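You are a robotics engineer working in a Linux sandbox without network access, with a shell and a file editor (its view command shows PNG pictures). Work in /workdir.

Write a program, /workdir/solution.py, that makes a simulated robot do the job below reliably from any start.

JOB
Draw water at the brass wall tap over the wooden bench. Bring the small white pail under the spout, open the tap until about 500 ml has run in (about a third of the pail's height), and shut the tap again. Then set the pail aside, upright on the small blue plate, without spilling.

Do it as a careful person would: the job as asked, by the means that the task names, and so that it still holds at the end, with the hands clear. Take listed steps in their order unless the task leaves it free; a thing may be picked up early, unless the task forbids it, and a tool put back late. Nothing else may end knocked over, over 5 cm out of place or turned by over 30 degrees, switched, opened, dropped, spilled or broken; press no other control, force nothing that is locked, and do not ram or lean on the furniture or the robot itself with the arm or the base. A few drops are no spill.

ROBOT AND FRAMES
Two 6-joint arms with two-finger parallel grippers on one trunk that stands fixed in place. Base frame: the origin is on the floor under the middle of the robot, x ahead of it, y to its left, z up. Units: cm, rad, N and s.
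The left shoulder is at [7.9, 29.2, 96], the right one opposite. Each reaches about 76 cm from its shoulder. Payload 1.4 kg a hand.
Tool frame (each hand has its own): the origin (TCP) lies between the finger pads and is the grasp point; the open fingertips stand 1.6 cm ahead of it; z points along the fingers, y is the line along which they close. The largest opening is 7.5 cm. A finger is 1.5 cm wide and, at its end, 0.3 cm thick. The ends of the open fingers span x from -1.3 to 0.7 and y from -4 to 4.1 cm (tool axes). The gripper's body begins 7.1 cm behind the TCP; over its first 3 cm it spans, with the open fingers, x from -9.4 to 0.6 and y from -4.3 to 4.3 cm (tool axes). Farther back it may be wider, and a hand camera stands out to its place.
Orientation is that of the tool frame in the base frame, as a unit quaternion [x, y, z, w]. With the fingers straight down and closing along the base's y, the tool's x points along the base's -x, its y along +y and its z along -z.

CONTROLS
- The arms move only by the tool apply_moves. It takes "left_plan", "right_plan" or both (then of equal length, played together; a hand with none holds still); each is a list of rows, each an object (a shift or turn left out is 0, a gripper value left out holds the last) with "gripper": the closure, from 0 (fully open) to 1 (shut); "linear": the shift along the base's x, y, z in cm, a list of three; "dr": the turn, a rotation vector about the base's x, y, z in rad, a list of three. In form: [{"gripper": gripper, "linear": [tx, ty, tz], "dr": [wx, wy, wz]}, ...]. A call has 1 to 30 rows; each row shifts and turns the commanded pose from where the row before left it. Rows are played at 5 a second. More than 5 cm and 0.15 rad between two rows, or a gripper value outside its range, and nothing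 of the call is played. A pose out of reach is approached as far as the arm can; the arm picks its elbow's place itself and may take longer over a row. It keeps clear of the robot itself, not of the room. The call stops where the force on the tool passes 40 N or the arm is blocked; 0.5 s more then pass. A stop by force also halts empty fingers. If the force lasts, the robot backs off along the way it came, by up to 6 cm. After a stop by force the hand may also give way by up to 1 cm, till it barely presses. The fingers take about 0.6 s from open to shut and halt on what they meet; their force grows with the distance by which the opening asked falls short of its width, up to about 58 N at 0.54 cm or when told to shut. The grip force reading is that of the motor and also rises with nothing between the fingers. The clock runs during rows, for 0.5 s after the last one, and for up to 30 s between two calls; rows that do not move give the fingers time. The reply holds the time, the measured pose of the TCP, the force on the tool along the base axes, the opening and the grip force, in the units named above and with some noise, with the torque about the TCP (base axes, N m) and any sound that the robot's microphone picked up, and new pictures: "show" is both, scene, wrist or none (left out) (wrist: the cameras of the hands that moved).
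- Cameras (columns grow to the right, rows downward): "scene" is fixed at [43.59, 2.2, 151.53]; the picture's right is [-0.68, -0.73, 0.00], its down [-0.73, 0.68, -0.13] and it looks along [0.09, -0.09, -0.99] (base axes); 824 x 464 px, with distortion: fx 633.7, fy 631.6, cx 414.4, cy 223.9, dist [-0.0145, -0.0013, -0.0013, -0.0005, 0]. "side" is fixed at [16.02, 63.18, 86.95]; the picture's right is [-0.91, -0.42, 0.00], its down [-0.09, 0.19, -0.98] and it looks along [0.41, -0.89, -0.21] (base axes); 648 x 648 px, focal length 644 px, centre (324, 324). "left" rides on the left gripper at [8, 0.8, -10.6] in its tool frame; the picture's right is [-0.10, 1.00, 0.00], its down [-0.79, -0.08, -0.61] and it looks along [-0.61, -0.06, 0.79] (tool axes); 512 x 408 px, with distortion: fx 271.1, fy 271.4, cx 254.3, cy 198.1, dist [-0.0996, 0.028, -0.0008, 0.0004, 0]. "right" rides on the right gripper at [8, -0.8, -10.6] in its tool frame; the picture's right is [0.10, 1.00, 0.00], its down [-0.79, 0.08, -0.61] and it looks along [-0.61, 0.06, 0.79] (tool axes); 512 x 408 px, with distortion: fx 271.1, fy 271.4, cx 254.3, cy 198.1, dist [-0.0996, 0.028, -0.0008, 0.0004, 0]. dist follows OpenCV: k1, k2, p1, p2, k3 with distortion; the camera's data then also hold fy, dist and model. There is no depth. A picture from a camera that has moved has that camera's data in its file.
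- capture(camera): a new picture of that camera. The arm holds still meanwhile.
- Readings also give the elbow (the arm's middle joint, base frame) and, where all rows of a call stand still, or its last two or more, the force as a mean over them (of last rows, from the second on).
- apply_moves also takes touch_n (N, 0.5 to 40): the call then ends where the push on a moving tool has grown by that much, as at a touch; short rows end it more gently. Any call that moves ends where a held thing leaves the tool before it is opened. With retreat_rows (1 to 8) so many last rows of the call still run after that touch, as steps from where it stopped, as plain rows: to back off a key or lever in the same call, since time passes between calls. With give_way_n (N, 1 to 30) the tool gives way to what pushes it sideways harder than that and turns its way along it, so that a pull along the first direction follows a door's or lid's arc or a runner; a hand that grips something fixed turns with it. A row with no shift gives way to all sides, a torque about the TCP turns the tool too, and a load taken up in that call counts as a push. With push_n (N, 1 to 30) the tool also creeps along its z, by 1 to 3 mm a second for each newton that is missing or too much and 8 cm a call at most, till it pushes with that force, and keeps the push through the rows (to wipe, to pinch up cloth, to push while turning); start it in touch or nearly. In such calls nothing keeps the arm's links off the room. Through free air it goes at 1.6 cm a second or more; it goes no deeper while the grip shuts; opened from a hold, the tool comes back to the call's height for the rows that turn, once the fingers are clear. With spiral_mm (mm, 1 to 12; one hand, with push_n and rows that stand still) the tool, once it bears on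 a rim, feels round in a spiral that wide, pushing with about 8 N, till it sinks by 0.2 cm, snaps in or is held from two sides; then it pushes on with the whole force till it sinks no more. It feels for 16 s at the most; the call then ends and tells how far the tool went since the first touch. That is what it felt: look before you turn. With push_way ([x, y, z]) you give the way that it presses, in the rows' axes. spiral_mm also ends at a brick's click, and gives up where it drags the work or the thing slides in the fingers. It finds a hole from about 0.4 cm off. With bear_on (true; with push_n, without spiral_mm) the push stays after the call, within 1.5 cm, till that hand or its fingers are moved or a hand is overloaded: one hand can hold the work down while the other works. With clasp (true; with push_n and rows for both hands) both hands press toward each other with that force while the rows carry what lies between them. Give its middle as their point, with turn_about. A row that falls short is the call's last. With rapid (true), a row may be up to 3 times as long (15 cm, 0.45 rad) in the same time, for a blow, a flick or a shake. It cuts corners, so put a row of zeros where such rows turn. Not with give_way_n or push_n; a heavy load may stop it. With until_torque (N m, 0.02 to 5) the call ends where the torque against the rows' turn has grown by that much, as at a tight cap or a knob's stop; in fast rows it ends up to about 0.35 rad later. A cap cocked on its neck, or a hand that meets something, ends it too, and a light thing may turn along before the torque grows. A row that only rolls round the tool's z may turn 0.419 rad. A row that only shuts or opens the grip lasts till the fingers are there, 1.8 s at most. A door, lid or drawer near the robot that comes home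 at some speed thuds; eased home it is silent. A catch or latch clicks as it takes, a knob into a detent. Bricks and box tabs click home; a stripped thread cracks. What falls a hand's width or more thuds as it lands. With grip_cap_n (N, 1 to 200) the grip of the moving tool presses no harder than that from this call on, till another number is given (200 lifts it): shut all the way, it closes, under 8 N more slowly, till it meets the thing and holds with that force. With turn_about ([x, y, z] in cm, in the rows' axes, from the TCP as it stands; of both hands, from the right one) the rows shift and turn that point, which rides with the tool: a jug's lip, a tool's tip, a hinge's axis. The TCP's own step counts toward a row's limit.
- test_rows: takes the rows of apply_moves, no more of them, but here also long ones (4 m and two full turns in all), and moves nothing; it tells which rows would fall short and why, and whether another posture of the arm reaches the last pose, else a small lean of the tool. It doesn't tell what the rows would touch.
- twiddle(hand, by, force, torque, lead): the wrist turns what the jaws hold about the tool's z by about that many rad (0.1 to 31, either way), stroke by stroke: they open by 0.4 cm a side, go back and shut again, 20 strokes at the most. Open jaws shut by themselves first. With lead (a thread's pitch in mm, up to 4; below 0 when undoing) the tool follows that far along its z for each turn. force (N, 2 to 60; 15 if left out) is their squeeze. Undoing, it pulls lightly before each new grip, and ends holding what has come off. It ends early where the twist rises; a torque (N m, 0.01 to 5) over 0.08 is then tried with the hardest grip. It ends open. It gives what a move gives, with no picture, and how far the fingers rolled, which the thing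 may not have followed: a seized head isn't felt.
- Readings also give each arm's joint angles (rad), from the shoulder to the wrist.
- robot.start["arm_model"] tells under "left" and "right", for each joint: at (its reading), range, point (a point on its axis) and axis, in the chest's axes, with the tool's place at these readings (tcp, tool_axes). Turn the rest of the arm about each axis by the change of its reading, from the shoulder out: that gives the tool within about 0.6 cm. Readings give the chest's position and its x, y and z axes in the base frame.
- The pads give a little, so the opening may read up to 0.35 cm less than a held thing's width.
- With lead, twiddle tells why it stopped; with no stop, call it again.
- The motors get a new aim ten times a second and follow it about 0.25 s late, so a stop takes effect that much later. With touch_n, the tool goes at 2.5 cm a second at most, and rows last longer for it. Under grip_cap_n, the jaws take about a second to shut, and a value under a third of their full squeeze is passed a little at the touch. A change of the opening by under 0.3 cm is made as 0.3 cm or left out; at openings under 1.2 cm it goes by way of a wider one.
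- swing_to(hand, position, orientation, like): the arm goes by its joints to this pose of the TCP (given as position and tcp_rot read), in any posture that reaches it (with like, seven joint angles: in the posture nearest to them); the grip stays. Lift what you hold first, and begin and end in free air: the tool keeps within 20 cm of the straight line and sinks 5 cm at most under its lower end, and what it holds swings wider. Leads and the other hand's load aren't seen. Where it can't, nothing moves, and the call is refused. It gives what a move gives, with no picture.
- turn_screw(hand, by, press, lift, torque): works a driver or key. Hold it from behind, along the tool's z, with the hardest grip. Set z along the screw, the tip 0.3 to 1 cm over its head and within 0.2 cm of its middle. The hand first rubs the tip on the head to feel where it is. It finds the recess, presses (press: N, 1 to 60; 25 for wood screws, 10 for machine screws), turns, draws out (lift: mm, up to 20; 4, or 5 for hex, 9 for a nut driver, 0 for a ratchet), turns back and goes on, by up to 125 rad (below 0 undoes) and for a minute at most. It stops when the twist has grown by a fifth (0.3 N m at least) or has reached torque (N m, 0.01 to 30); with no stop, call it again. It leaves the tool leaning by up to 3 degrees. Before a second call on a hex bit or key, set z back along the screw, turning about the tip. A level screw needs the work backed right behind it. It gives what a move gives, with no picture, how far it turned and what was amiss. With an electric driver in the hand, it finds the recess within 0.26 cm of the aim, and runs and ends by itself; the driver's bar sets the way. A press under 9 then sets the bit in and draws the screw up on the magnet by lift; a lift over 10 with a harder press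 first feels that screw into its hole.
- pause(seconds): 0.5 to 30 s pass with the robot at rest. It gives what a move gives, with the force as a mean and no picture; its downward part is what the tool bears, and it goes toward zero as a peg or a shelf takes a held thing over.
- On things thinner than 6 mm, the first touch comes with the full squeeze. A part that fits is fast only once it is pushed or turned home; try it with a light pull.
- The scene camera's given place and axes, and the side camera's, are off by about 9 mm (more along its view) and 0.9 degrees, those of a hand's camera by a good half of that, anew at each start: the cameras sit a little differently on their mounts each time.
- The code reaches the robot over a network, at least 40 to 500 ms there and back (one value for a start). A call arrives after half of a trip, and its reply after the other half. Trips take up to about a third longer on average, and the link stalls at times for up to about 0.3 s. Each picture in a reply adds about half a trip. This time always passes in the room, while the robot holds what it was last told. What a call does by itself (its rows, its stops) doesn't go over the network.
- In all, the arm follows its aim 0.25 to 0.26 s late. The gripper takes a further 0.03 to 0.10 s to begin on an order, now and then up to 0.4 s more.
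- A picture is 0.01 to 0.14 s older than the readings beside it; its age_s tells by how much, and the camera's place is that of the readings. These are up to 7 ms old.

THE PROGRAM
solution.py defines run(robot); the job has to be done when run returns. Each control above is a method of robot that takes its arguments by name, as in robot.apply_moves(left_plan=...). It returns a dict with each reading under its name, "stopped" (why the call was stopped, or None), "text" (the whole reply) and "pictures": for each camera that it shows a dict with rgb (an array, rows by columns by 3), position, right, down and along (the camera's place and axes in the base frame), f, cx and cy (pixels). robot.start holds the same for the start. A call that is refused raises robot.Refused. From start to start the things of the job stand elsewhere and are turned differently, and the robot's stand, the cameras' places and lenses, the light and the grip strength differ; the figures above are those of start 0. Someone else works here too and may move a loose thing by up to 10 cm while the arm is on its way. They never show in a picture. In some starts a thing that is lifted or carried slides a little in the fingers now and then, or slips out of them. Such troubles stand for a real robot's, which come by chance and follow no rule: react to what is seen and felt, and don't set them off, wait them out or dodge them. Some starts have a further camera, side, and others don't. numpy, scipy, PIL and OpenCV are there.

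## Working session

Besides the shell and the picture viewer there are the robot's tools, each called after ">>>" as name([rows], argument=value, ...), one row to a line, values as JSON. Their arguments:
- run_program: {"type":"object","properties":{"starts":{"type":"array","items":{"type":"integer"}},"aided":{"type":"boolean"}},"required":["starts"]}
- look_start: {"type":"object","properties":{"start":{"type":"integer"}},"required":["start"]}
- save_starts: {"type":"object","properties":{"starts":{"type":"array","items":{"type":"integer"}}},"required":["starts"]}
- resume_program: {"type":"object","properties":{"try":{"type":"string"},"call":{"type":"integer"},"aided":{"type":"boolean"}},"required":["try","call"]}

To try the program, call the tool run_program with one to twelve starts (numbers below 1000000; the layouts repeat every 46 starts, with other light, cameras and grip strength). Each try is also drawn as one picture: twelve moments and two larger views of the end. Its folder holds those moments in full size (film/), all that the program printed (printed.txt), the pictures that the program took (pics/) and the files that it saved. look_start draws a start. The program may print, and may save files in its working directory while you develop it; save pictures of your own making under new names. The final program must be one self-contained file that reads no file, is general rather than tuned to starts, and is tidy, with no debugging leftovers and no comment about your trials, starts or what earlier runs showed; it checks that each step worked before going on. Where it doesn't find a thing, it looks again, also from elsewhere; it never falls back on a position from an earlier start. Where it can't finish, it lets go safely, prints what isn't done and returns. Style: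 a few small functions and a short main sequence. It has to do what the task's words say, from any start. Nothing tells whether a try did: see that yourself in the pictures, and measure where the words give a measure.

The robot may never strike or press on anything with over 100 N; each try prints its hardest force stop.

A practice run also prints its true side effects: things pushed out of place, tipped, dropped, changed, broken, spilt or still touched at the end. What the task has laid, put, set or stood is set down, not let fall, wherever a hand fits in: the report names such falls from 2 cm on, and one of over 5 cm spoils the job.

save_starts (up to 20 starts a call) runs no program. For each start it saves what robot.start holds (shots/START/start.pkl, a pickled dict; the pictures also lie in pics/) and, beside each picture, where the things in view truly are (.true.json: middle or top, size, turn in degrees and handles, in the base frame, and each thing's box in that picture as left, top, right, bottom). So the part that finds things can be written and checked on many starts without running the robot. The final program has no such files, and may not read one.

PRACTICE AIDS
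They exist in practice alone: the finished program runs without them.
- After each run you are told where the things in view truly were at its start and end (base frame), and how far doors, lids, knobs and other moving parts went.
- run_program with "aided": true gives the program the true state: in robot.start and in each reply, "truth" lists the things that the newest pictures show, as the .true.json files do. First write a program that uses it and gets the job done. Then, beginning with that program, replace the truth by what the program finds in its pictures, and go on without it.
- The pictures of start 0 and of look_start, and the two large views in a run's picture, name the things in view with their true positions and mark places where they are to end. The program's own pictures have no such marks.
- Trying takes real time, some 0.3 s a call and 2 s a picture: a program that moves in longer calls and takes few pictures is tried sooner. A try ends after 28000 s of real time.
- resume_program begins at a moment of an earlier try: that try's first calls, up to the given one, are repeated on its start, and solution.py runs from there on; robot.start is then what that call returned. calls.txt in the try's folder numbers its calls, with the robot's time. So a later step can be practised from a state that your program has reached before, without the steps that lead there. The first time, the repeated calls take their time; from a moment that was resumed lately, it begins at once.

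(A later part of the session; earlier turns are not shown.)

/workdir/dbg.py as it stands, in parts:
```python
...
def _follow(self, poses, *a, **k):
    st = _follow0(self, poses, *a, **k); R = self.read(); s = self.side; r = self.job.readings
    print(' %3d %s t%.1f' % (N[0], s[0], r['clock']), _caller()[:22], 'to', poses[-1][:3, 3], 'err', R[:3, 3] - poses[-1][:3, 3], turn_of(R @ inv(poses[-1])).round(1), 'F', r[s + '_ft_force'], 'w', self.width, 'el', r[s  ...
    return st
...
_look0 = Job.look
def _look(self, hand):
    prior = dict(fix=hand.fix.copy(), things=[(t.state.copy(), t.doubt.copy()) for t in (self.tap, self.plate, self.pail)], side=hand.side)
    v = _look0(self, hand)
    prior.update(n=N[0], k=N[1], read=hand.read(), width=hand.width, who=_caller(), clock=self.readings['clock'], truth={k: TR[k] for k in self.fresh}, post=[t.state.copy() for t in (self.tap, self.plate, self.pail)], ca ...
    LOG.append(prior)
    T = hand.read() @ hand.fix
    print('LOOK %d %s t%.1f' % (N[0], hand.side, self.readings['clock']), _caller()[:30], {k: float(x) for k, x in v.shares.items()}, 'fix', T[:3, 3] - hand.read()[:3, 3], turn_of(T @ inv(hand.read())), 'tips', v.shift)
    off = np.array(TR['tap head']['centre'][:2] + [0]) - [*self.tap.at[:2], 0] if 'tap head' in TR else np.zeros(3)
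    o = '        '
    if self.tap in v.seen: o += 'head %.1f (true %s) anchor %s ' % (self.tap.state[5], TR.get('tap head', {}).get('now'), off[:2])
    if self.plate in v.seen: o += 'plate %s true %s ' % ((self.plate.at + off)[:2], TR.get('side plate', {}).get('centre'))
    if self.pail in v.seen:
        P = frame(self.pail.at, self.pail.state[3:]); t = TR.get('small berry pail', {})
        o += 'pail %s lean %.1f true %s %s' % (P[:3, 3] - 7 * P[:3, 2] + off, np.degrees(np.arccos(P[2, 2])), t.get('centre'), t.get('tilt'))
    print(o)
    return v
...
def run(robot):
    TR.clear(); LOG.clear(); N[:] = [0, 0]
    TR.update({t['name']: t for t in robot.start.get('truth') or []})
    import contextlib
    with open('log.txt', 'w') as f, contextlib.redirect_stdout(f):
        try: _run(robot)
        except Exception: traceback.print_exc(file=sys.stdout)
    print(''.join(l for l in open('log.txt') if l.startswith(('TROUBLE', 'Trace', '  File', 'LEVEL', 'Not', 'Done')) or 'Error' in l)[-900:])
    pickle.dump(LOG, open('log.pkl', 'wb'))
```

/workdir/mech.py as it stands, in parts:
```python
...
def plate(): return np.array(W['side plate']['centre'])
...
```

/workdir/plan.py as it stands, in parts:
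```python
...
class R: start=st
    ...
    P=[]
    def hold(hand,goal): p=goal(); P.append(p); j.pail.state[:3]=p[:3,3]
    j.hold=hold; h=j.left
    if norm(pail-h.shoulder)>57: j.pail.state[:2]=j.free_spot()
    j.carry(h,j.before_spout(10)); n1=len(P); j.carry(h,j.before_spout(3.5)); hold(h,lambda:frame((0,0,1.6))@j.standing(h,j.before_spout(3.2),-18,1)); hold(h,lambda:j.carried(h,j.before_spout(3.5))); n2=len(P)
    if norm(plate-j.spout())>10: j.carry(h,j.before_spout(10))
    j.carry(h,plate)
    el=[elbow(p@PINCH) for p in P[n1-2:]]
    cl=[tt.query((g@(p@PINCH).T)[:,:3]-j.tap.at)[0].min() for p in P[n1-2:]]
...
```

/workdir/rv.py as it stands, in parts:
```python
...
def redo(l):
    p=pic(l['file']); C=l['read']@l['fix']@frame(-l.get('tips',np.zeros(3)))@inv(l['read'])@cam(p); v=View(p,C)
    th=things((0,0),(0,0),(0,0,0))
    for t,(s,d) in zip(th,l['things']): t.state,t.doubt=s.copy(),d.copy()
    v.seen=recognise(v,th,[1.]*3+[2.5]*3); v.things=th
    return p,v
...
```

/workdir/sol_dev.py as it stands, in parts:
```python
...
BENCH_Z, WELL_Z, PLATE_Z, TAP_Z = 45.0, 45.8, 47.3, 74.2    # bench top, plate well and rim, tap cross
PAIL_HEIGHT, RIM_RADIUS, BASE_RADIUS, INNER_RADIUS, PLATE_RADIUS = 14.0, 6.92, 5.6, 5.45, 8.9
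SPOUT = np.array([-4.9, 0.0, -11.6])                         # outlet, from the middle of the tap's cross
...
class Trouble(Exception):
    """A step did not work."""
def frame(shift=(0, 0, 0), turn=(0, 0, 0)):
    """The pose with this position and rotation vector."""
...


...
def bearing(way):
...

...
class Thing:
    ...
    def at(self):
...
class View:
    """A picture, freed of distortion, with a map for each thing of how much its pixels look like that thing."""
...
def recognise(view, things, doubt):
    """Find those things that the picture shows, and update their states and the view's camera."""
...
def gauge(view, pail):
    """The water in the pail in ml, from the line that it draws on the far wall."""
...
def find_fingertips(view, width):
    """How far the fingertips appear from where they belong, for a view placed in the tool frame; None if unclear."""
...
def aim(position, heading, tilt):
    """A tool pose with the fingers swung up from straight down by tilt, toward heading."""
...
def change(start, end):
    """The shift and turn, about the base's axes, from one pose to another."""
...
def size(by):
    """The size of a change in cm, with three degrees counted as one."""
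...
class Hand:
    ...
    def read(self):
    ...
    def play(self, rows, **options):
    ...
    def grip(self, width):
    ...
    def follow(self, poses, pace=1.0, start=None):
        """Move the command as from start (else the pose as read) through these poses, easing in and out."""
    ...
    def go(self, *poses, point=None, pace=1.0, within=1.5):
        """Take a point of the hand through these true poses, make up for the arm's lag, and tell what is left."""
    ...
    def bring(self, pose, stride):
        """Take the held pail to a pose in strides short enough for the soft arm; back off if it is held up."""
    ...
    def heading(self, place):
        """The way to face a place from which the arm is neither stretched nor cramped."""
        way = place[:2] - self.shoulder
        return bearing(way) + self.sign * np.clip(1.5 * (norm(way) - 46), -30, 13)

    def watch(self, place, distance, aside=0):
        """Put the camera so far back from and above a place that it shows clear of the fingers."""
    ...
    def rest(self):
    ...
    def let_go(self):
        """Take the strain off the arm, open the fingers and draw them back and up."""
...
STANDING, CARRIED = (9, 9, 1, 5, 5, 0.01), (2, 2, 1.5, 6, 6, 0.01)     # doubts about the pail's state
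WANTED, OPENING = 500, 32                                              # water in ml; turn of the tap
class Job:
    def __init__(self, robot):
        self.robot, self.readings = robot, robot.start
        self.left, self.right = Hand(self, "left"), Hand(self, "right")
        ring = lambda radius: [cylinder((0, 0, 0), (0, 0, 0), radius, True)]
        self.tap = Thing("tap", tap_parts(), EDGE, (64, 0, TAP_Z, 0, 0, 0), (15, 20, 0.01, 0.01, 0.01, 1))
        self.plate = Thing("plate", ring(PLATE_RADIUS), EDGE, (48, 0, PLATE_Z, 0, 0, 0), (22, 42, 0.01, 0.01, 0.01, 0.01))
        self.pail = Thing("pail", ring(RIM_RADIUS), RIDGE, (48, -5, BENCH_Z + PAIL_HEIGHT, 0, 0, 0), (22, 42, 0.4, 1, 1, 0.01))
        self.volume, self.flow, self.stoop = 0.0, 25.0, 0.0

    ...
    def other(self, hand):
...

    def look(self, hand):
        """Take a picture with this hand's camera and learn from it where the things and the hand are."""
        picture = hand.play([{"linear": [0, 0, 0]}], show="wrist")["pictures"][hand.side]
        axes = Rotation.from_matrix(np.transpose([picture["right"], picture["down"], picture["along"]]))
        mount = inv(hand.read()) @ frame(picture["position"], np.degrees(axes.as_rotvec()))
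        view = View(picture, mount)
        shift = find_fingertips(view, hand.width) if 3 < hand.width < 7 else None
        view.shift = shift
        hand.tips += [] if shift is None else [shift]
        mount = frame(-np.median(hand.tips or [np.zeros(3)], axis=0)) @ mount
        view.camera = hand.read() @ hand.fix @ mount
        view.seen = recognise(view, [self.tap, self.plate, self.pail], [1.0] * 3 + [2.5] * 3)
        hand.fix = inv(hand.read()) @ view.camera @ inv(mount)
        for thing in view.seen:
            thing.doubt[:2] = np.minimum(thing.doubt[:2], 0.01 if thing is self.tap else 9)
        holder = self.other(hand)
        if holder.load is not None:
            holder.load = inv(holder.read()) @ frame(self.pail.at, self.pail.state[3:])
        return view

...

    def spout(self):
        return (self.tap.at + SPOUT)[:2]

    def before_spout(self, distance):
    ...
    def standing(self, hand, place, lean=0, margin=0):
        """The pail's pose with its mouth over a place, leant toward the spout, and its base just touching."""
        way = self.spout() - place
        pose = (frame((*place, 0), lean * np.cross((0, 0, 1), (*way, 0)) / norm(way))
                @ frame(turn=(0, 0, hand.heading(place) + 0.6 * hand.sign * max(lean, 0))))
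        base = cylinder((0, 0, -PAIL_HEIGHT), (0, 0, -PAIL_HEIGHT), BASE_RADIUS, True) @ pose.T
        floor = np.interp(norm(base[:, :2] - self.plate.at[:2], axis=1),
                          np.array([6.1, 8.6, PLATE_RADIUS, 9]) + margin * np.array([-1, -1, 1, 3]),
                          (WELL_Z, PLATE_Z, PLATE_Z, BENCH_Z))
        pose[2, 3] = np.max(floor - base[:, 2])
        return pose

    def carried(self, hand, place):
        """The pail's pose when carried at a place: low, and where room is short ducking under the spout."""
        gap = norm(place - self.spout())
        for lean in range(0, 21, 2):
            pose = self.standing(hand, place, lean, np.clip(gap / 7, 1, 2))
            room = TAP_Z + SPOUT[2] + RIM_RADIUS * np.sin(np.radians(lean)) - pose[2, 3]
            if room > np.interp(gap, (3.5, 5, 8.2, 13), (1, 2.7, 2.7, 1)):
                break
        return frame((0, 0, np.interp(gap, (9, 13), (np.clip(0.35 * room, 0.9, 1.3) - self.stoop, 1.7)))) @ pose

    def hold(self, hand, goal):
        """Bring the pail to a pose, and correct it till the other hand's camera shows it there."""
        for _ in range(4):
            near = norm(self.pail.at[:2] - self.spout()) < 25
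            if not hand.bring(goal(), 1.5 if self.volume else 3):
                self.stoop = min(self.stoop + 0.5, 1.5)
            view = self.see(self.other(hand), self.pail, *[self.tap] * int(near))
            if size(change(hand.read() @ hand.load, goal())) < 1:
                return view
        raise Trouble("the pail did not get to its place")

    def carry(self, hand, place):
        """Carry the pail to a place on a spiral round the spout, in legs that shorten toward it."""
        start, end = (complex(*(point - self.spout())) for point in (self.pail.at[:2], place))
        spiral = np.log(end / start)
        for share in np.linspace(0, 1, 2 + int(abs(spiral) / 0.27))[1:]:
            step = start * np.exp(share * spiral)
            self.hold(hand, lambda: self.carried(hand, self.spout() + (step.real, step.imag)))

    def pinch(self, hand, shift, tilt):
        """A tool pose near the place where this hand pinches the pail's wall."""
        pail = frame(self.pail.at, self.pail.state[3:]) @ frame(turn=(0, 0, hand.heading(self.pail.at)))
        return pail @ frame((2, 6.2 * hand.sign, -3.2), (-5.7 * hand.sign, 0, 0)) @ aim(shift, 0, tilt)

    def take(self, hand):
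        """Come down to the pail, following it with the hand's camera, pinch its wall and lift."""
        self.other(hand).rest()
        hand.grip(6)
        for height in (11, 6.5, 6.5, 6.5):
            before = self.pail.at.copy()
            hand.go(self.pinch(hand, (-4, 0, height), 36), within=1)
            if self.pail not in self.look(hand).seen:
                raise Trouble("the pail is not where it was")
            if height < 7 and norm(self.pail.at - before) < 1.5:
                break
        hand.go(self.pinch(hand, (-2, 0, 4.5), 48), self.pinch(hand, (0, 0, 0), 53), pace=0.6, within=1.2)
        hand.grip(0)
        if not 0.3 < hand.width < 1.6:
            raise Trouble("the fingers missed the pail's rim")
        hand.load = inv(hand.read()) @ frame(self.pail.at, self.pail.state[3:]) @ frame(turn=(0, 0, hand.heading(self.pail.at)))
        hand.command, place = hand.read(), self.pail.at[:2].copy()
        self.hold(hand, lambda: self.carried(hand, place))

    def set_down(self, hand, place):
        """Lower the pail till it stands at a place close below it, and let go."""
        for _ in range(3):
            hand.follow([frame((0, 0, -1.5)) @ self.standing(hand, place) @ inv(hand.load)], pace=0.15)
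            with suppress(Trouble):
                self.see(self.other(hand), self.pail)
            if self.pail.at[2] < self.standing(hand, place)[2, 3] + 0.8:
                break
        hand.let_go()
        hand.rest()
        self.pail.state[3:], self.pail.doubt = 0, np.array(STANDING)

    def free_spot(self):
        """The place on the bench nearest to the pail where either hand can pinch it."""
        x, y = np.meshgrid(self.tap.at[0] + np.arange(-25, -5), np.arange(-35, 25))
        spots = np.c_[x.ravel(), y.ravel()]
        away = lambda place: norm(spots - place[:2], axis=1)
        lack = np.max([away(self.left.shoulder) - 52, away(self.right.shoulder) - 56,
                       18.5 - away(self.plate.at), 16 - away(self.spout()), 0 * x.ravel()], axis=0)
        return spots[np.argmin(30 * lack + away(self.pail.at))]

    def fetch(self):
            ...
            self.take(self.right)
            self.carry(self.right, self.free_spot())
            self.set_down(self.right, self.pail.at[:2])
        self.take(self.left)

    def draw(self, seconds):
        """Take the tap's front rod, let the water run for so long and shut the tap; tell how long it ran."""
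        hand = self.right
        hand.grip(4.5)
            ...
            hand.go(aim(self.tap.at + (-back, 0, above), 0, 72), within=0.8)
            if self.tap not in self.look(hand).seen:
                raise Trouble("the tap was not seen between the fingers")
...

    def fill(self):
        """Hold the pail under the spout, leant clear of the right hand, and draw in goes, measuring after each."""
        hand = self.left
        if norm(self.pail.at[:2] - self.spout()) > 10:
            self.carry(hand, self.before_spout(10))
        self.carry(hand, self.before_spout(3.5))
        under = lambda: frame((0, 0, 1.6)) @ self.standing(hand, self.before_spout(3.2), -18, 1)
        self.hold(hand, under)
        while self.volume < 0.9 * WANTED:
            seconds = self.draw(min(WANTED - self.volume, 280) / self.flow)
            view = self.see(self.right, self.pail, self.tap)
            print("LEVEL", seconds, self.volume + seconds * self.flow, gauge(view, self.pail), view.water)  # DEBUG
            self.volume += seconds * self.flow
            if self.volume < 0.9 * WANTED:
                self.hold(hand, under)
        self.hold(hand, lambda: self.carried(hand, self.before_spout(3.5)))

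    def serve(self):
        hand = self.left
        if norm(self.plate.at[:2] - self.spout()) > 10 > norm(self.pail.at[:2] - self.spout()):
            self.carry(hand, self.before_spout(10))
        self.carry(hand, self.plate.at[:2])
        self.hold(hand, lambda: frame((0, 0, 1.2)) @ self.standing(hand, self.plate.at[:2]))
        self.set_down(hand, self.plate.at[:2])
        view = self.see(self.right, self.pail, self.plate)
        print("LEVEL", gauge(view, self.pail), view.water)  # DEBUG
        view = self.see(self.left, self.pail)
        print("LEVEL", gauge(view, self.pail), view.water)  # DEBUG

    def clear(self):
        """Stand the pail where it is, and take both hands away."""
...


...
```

View /workdir/v/a.png

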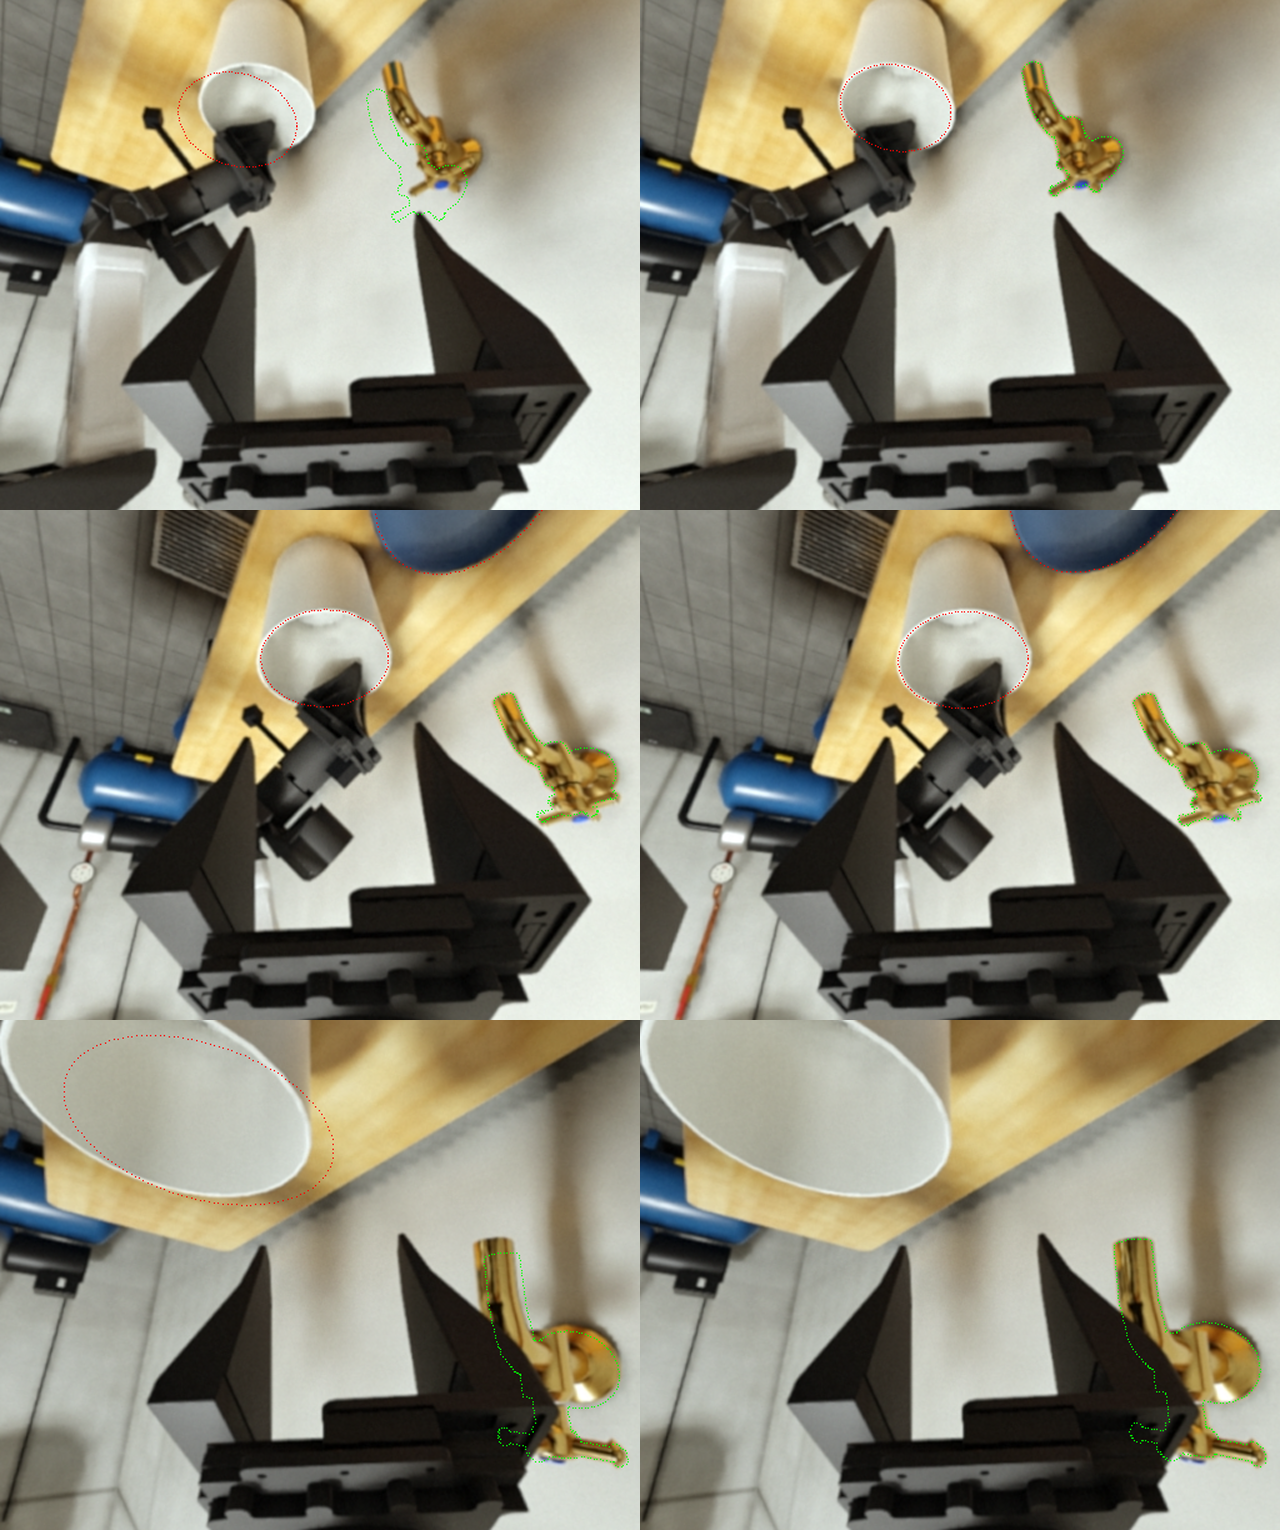

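```bash
cd /workdir && python3 - <<'EOF'
s=open('p2.py').read()
def rep(a,b,n=1):
    global s
    assert s.count(a)>=1,a
    s=s.replace(a,b)
def between(a,b,new):
    global s
    i=s.index(a); j=s.index(b,i); s=s[:i]+new+s[j:]
rep("np.clip(1.5 * (norm(way) - 46), -30, 13)","np.clip(1.5 * (norm(way) - 46), -30, 22)")
between("    def look(self, hand):","    def spout(self):",'''    def look(self, hand, things, sway=2.5):
        """Take a picture with this hand's camera and learn from it where these things and the hand are."""
        picture = hand.play([{"linear": [0, 0, 0]}], show="wrist")["pictures"][hand.side]
        axes = Rotation.from_matrix(np.transpose([picture["right"], picture["down"], picture["along"]]))
        mount = inv(hand.read()) @ frame(picture["position"], np.degrees(axes.as_rotvec()))
        view = View(picture, mount)
        shift = find_fingertips(view, hand.width) if 3 < hand.width < 7 else None
        view.shift = shift
        hand.tips += [] if shift is None else [shift]
        mount = frame(-np.median(hand.tips or [np.zeros(3)], axis=0)) @ mount
        view.camera = hand.read() @ hand.fix @ mount
        view.seen = recognise(view, things, [1.0] * 3 + [sway] * 3)
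        hand.fix = inv(hand.read()) @ view.camera @ inv(mount)
        for thing in view.seen:
            thing.doubt[:2] = np.minimum(thing.doubt[:2], 0.01 if thing is self.tap else 9)
        return view

    def survey(self):
        """Find the three things; seen together they also tell how the right hand's camera is truly turned."""
        self.left.rest()
        seen, most = set(), 0
        for place in ((50, -10, 55), (55, 5, 60), (42, -25, 52), (42, 10, 50)):
            self.right.watch(np.array(place), 38)
            view = self.look(self.right, self.things)
            seen.update(view.seen)
            if len(view.seen) > most:
                most, self.surveyed = len(view.seen), self.right.fix
            if len(seen) == 3:
                return
        raise Trouble("tap, plate and pail were not all found")

    def see(self, landmark):
        """Get the pail and a landmark into one picture of the right hand's, from other places too if need be."""
        for distance, aside in ((27, 0), (30, 20), (30, -20), (40, 0)):
            self.right.fix = self.surveyed
            self.right.watch(0.6 * self.pail.at + 0.4 * landmark.at, distance, aside)
            view = self.look(self.right, self.things, 0.2)
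            if self.pail in view.seen and landmark in view.seen:
                if self.left.load is not None:
                    self.left.load = inv(self.left.read()) @ frame(self.pail.at, self.pail.state[3:])
                return view
        raise Trouble(f"the pail was not seen with the {landmark.name}")

''')
rep("        self.volume, self.flow, self.stoop = 0.0, 25.0, 0.0","        self.things, self.surveyed = [self.tap, self.plate, self.pail], np.eye(4)\n        self.volume, self.flow, self.stoop = 0.0, 25.0, 0.0")
rep("hand.heading(place) + 0.6 * hand.sign * max(lean, 0))))","hand.heading(place) + 0.6 * min(lean, 0))))")
between("    def carried(self","    def pinch(",'''    def carried(self, hand, place):
        """The pail's pose when carried at a place: low, and where room is short ducking under the spout."""
        gap = norm(place - self.spout())
        for lean in np.linspace(0, np.interp(norm(self.spout() - hand.shoulder), (59, 63), (20, 10)), 11):
            pose = self.standing(hand, place, lean, np.clip(gap / 7, 0.7, 2))
            room = TAP_Z + SPOUT[2] + RIM_RADIUS * np.sin(np.radians(lean)) - pose[2, 3]
            if room > np.interp(gap, (3.5, 5, 8.2, 13), (1, 2.5, 2.5, 1)):
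                break
        tight = min(room - 1.6, 1.3) - self.stoop
        return frame((0, 0, np.interp(gap, (3.5, 4.8, 8.4, 12), (1, tight, tight, 1.8)))) @ pose

    def hold(self, goal, landmark):
        """Bring the pail to a pose, and correct it till the right hand's camera shows it there."""
        for _ in range(4):
            if not self.left.bring(goal(), 1.5 if self.volume else 3):
                self.stoop = min(self.stoop + 0.5, 1.5)
            self.see(landmark)
            if size(change(self.left.read() @ self.left.load, goal())) < 1:
                return
        raise Trouble("the pail did not get to its place")

    def carry(self, hand, place):
        """Carry the pail to a place on a spiral round the spout, in legs that shorten toward it."""
        start, end = (complex(*(point - self.spout())) for point in (self.pail.at[:2], place))
        spiral = np.log(end / start)
        for share in np.linspace(0, 1, 2 + int(abs(spiral) / 0.27))[1:]:
            step = start * np.exp(share * spiral)
            goal = lambda: self.carried(hand, self.spout() + (step.real, step.imag))
            if hand is self.left and abs(step) < 11:
                self.hold(goal, self.tap)
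            elif not hand.bring(goal(), 3):
                raise Trouble("the pail was held up on its way")

''')
between("    def pinch(","    def free_spot(",'''    def pinch(self, hand, shift, tilt):
        """A tool pose near the place where this hand pinches the pail's wall."""
        pail = frame(self.pail.at, self.pail.state[3:]) @ frame(turn=(0, 0, hand.heading(self.pail.at)))
        return pail @ frame((1.7, 6.3 * hand.sign, -2.8), (-5.7 * hand.sign, 0, 0)) @ aim(shift, 0, tilt)

    def take(self, hand):
        """Come down to the pail, following it with the hand's camera, pinch its wall and lift."""
        self.other(hand).rest()
        hand.grip(6)
        for height in (13, 7, 7, 7):
            before = self.pail.at.copy()
            hand.go(self.pinch(hand, (-4, -2 * hand.sign, height), 28), within=1)
            if self.pail not in self.look(hand, self.things).seen:
                raise Trouble("the pail is not where it was")
            if height < 10 and norm(self.pail.at - before) < 1.5:
                break
        hand.go(self.pinch(hand, (-2, 0, 4.5), 52), self.pinch(hand, (0, 0, 0), 58), pace=0.6, within=0.8)
        hand.grip(0)
        if not 0.3 < hand.width < 1.6:
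            raise Trouble("the fingers missed the pail's rim")
        hand.load = inv(hand.read()) @ frame(self.pail.at, self.pail.state[3:]) @ frame(turn=(0, 0, hand.heading(self.pail.at)))
        hand.command = hand.read()
        hand.bring(self.carried(hand, self.pail.at[:2]), 3)

    def set_down(self, hand, place):
        """Lower the pail till it stands at a place close below it, and let go."""
        hand.follow([frame((0, 0, -1.5)) @ self.standing(hand, place) @ inv(hand.load)], pace=0.15)
        self.pail.state, self.pail.doubt = np.r_[self.standing(hand, place)[:3, 3], 0, 0, 0], np.array(STANDING)
        hand.let_go()
        hand.rest()
        self.pail.state[3:], self.pail.doubt = 0, np.array(STANDING)

''')
rep("        self.pail.state, self.pail.doubt = np.r_[self.standing(hand, place)[:3, 3], 0, 0, 0], np.array(STANDING)\n        hand.let_go()\n        hand.rest()\n        self.pail.state[3:], self.pail.doubt = 0, np.array(STANDING)\n","        hand.let_go()\n        self.pail.state, self.pail.doubt = np.r_[self.standing(hand, place)[:3, 3], 0, 0, 0], np.array(STANDING)\n        hand.rest()\n")
rep("self.set_down(self.right, self.pail.at[:2])","self.set_down(self.right, self.pail.at[:2].copy())")
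rep("if self.tap not in self.look(hand).seen:","if not self.look(hand, [self.tap]).seen:")
between("    def fill(self):","    def clear(self):",'''    def fill(self):
        """Hold the pail under the spout, leant clear of the right hand, and draw in goes, measuring after each."""
        hand = self.left
        if norm(self.pail.at[:2] - self.spout()) > 10:
            self.carry(hand, self.before_spout(10))
        self.carry(hand, self.before_spout(3.5))
        while self.volume < 0.9 * WANTED:
            self.hold(lambda: frame((0, 0, 1.6)) @ self.standing(hand, self.before_spout(3.2), -14, 1), self.tap)
            seconds = self.draw(min(WANTED - self.volume, 280) / self.flow)
            view = self.see(self.tap)
            print("LEVEL", seconds, self.volume + seconds * self.flow, gauge(view, self.pail), view.water)  # DEBUG
            self.volume += seconds * self.flow
        self.hold(lambda: self.carried(hand, self.before_spout(3.5)), self.tap)

    def serve(self):
        hand = self.left
        if norm(self.plate.at[:2] - self.spout()) > 10 > norm(self.pail.at[:2] - self.spout()):
            self.carry(hand, self.before_spout(10))
        self.carry(hand, self.plate.at[:2])
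        self.hold(lambda: frame((0, 0, 1.2)) @ self.standing(hand, self.plate.at[:2]), self.plate)
        self.set_down(hand, self.plate.at[:2])
        view = self.see(self.plate)
        print("LEVEL", gauge(view, self.pail), view.water)  # DEBUG
        self.right.rest()
        hand.watch(self.pail.at, 20)
        view = self.look(hand, self.things)
        print("LEVEL", gauge(view, self.pail), view.water)  # DEBUG

''')
rep("""                with suppress(Trouble):
                    self.see(self.other(hand), self.pail)
                self.set_down(hand, self.pail.at[:2])""","""                self.set_down(hand, self.pail.at[:2].copy())""")
open('p2.py','w').write(s)
s=open('dbg.py').read()
s=s.replace("def _look(self, hand):","def _look(self, hand, *a):").replace("v = _look0(self, hand)","v = _look0(self, hand, *a)").replace("side=hand.side)","side=hand.side, names=[t.name for t in a[0]], sway=(a[1:] or [2.5])[0])")
s=s.replace("'el', r[s + '_joint angles'][3],","'el', r[s + '_joint angles'][3], 'ht %.0f/%.0f' % (bearing(R[:2, 2]), np.degrees(np.arccos(-R[2, 2]))),")
s=s.replace("    import contextlib\n","    import contextlib, time; t0 = time.time(); c0 = time.process_time()\n").replace("    pickle.dump(LOG","    print('real %.0f s, cpu %.0f s' % (time.time() - t0, time.process_time() - c0))\n    pickle.dump(LOG")
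open('dbg.py','w').write(s)
s=open('rv.py').read()
s=s.replace("v.seen=recognise(v,th,[1.]*3+[2.5]*3)","v.seen=recognise(v,[t for t in th if t.name in l.get('names',[t.name])],[1.]*3+[l.get('sway',2.5)]*3)")
open('rv.py','w').write(s)
EOF
cat p1.py p2.py > sol_dev.py; sed -i 's/def hold(hand,goal): p=goal()/def hold(goal,lm=None): p=goal()/; s/hold(h,lambda/hold(lambda/g; s/,-18,1)/,-14,1)/; s/^PINCH=.*/PINCH=frame((1.7, 6.3, -2.8), (-5.7, 0, 0)) @ aim((0,0,0), 0, 58)/; s/j.hold=hold; h=j.left/j.hold=hold; h=j.left; h.bring=lambda p,s: hold(lambda:p) or True/; s/el=\[elbow(p@PINCH)/el=[elbow(changed(p@PINCH,np.array([0.5,0,0,2,4,-1.7])))/' plan.py && python3 plan.py | awk '{print}' | cut -c1-150 && cat p1.py p2.py dbg.py > solution.py
```

```text
0 [69.1  0. ] plate d4.7 dir134 legs 5 6 2 min el 1.03 min clr 5.4 leans [7, 10, 7, 0, 0, 14, 0, 0, 0]
1 [59.1  0. ] plate d24.2 dir118 legs 7 6 8 min el 1.47 min clr 4.2 leans [4, 0, 0, 0, 0, 14, 0, 0, 0, 0, 4, 0, 0, 0, 0]
2 [59.1 -5. ] plate d15.1 dir140 legs 6 6 6 min el 1.40 min clr 4.3 leans [14, 20, 12, 6, 0, 14, 0, 6, 12, 20, 14, 0, 0]
3 [69.1  0. ] plate d20.5 dir168 legs 6 6 8 min el 0.95 min clr 5.0 leans [8, 10, 8, 0, 0, 14, 0, 0, 8, 10, 8, 1, 0, 0, 0]
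4 [69.1  0. ] plate d9.7 dir126 legs 5 6 4 min el 0.99 min clr 5.2 leans [8, 10, 10, 10, 0, 14, 0, 10, 10, 8, 0]
5 [64.1  0. ] plate d5.4 dir143 legs 6 6 2 min el 1.30 min clr 4.9 leans [6, 10, 4, 0, 0, 14, 0, 0, 0]
6 [64.1  5. ] plate d13.6 dir150 legs 6 6 6 min el 1.37 min clr 4.8 leans [12, 20, 20, 8, 0, 14, 0, 8, 20, 20, 12, 4, 0]
7 [59.1  5. ] plate d17.4 dir-166 legs 4 6 9 min el 1.56 min clr 4.7 leans [10, 14, 12, 6, 0, 14, 0, 6, 12, 14, 10, 6, 0, 0, 0, 0]
8 [64.1  5. ] plate d18.2 dir126 legs 7 6 7 min el 1.36 min clr 5.2 leans [12, 14, 10, 6, 0, 14, 0, 6, 10, 14, 12, 0, 0, 0]
9 [64.1  5. ] plate d17.8 dir140 legs 7 6 7 min el 1.36 min clr 5.2 leans [14, 10, 8, 4, 0, 14, 0, 4, 8, 10, 14, 0, 0, 0]
10 [64.1  0. ] plate d10.1 dir150 legs 6 6 5 min el 1.25 min clr 4.7 leans [8, 12, 14, 14, 0, 14, 0, 14, 14, 12, 8, 0]
11 [64.1  0. ] plate d15.8 dir-169 legs 4 6 8 min el 1.30 min clr 4.9 leans [12, 18, 16, 8, 0, 14, 0, 8, 16, 18, 12, 8, 0, 0, 0]
12 [64.1  5. ] plate d24.6 dir131 legs 6 6 8 min el 1.36 min clr 4.7 leans [4, 0, 0, 0, 0, 14, 0, 0, 0, 0, 4, 0, 0, 0, 0]
14 [64.1  5. ] plate d9.8 dir160 legs 7 6 5 min el 1.38 min clr 4.6 leans [10, 16, 16, 14, 0, 14, 0, 12, 16, 12, 8, 0]
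16 [69.1  5. ] plate d18.3 dir167 legs 6 6 7 min el 1.11 min clr 5.5 leans [11, 14, 10, 6, 0, 14, 0, 6, 10, 14, 11, 0, 0, 0]
17 [59.1  5. ] plate d23.2 dir143 legs 8 6 8 min el 1.56 min clr 4.3 leans [4, 6, 0, 0, 0, 14, 0, 0, 0, 6, 4, 0, 0, 0, 0]
18 [64.1  5. ] plate d6.8 dir163 legs 7 6 3 min el 1.42 min clr 4.9 leans [10, 14, 12, 10, 0, 14, 0, 6, 6, 0]
19 [69.1  0. ] plate d20.6 dir134 legs 5 6 7 min el 0.95 min clr 5.0 leans [5, 8, 6, 0, 0, 14, 0, 0, 6, 8, 5, 0, 0, 0]
20 [59.1  0. ] plate d14.4 dir141 legs 6 6 6 min el 1.46 min clr 4.3 leans [12, 20, 20, 6, 0, 14, 0, 6, 20, 20, 12, 2, 0]
21 [69.1  0. ] plate d25.0 dir140 legs 5 6 8 min el 0.95 min clr 5.0 leans [4, 0, 0, 0, 0, 14, 0, 0, 0, 0, 4, 0, 0, 0, 0]
23 [64.1  0. ] plate d15.3 dir150 legs 6 6 6 min el 1.30 min clr 4.7 leans [14, 20, 16, 6, 0, 14, 0, 6, 16, 20, 14, 0, 0]
24 [64.1  0. ] plate d6.5 dir148 legs 6 6 3 min el 1.32 min clr 4.8 leans [6, 10, 6, 4, 0, 14, 0, 4, 4, 0]
26 [64.1 -5. ] plate d19.1 dir153 legs 6 6 7 min el 1.12 min clr 5.0 leans [9, 11, 8, 4, 0, 14, 0, 4, 8, 11, 9, 0, 0, 0]
27 [64.1  0. ] plate d18.7 dir150 legs 6 6 7 min el 1.26 min clr 5.2 leans [10, 12, 8, 6, 0, 14, 0, 6, 8, 12, 10, 0, 0, 0]
28 [64.1  0. ] plate d13.0 dir172 legs 6 6 7 min el 1.23 min clr 4.7 leans [14, 20, 20, 14, 0, 14, 0, 14, 20, 20, 14, 10, 2, 0]
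29 [59.1  0. ] plate d7.9 dir-167 legs 7 6 5 min el 1.43 min clr 2.4 leans [14, 20, 20, 14, 0, 14, 0, 8, 16, 14, 8, 2]
30 [59.1 -5. ] plate d14.9 dir176 legs 4 6 7 min el 1.34 min clr 4.3 leans [14, 20, 18, 10, 0, 14, 0, 10, 18, 20, 14, 6, 0, 0]
31 [64.1  5. ] plate d10.5 dir136 legs 6 6 5 min el 1.36 min clr 4.4 leans [2, 10, 14, 16, 0, 14, 0, 16, 14, 10, 2, 0]
32 [59.1  0. ] plate d10.2 dir144 legs 6 6 5 min el 1.47 min clr 4.2 leans [2, 10, 14, 14, 0, 14, 0, 14, 14, 10, 2, 0]
33 [64.1 -5. ] plate d10.6 dir140 legs 5 6 5 min el 1.08 min clr 4.7 leans [1, 9, 13, 13, 0, 14, 0, 13, 13, 9, 1, 0]
34 [64.1 -5. ] plate d12.1 dir159 legs 4 6 6 min el 1.07 min clr 4.7 leans [12, 13, 13, 13, 0, 14, 0, 13, 13, 13, 12, 5, 0]
35 [64.1  0. ] plate d27.8 dir137 legs 6 6 8 min el 1.26 min clr 4.6 leans [0, 0, 0, 0, 0, 14, 0, 0, 0, 0, 0, 0, 0, 0, 0]
36 [59.1  0. ] plate d7.7 dir-153 legs 7 6 6 min el 1.43 min clr 1.3 leans [14, 20, 20, 14, 0, 14, 0, 6, 14, 16, 14, 8, 2]
37 [64.1 -5. ] plate d17.5 dir136 legs 5 6 7 min el 1.12 min clr 5.1 leans [13, 11, 8, 5, 0, 14, 0, 5, 8, 11, 13, 0, 0, 0]
38 [59.1  0. ] plate d14.3 dir141 legs 7 6 6 min el 1.46 min clr 4.3 leans [12, 20, 20, 6, 0, 14, 0, 6, 20, 20, 12, 2, 0]
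39 [64.1  0. ] plate d21.4 dir144 legs 6 6 7 min el 1.26 min clr 4.6 leans [6, 8, 6, 0, 0, 14, 0, 0, 6, 8, 6, 0, 0, 0]
41 [69.1  0. ] plate d14.4 dir137 legs 5 6 6 min el 1.04 min clr 5.1 leans [10, 10, 10, 6, 0, 14, 0, 6, 10, 10, 10, 1, 0]
42 [64.1  5. ] plate d14.0 dir115 legs 7 6 7 min el 1.37 min clr 4.8 leans [14, 20, 20, 10, 0, 14, 0, 10, 20, 20, 14, 8, 0, 0]
43 [64.1  0. ] plate d17.2 dir139 legs 6 6 7 min el 1.26 min clr 5.1 leans [14, 12, 8, 6, 0, 14, 0, 6, 8, 12, 14, 2, 0, 0]
44 [69.1  5. ] plate d14.4 dir141 legs 6 6 6 min el 1.19 min clr 5.2 leans [13, 14, 14, 6, 0, 14, 0, 6, 14, 14, 13, 1, 0]
45 [59.1  0. ] plate d13.6 dir-162 legs 4 6 8 min el 1.49 min clr 4.3 leans [14, 20, 18, 12, 0, 14, 0, 12, 18, 20, 14, 10, 4, 0, 0]
```

>>> run_program(starts=[2,4], aided=true)

```text
start 2: the program ran to its end; ended at 268 s after 148 calls; force stops 0; side effects: none; picture: runs/031_start2/film.png
truly, at the start (base frame, cm): small berry pail middle [45.6, -20.1, 52.0], turned 44.0 degrees; side plate middle [42.6, 4.6, 46.2], turned -122.0 degrees; shower flow control middle [58.9, -27.5, 104.0], turned to 0.0 degrees (shut 0.0, open 90.0); tap head middle [59.1, -5.0, 73.5], turned to 0.0 degrees (shut 0.0, open 85.0)
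truly, at the end (base frame, cm): small berry pail middle [42.9, 4.6, 52.7], turned 64.0 degrees; side plate middle [42.7, 4.6, 46.2], turned -122.0 degrees; tap head middle [59.1, -5.0, 73.5], turned to -0.0 degrees (shut 0.0, open 85.0); shower flow control middle [58.9, -27.5, 104.0], turned to 0.0 degrees (shut 0.0, open 90.0); dining bench middle [44.0, -19.9, 22.5], turned -90.0 degrees
truly, parts that move: shower flow control turns from 0 (shut) to 90 (open) degrees: 0 at the start, 0 to 0 on the way, 0 at the end; tap head turns from 0 (shut) to 85 (open) degrees: 0 at the start, 0 to 30.8 on the way, -0 at the end
LEVEL 11.399999999999991 284.9999999999998 276.4061398441294 (np.float32(0.08957696), np.float64(3.300000000000002))
LEVEL 8.799999999999983 504.9999999999993 473.42642898874624 (np.float32(0.093095735), np.float64(5.150000000000004))
LEVEL 457.0171004380757 (np.float32(0.113427475), np.float64(5.0000000000000036))
LEVEL 478.91338530191695 (np.float32(0.10433951), np.float64(5.200000000000004))

real 434 s, cpu 23 s

start 4: the program ran to its end; ended at 19 s after 9 calls; force stops 0; side effects: none; picture: runs/031_start4/film.png
truly, at the start (base frame, cm): small berry pail middle [58.1, -20.8, 52.0], turned -117.0 degrees; side plate middle [58.5, 7.9, 46.2], turned -180.0 degrees; shower flow control middle [68.9, -22.5, 104.0], turned to 0.0 degrees (shut 0.0, open 90.0); tap head middle [69.1, 0.0, 73.5], turned to 0.0 degrees (shut 0.0, open 85.0)
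truly, at the end (base frame, cm): small berry pail middle [51.6, -18.1, 52.0], turned -119.0 degrees; side plate middle [58.5, 7.9, 46.2], turned -180.0 degrees; dining bench middle [54.0, -9.5, 22.5], turned -90.0 degrees; tap head middle [69.1, 0.0, 73.5], turned to 0.0 degrees (shut 0.0, open 85.0); shower flow control middle [68.9, -22.5, 104.0], turned to 0.0 degrees (shut 0.0, open 90.0)
truly, parts that move: shower flow control turns from 0 (shut) to 90 (open) degrees: 0 at the start, 0 to 0 on the way, 0 at the end; tap head turns from 0 (shut) to 85 (open) degrees: 0 at the start, 0 to 0 on the way, 0 at the end
TROUBLE the pail is not where it was

real 24 s, cpu 5 s
```

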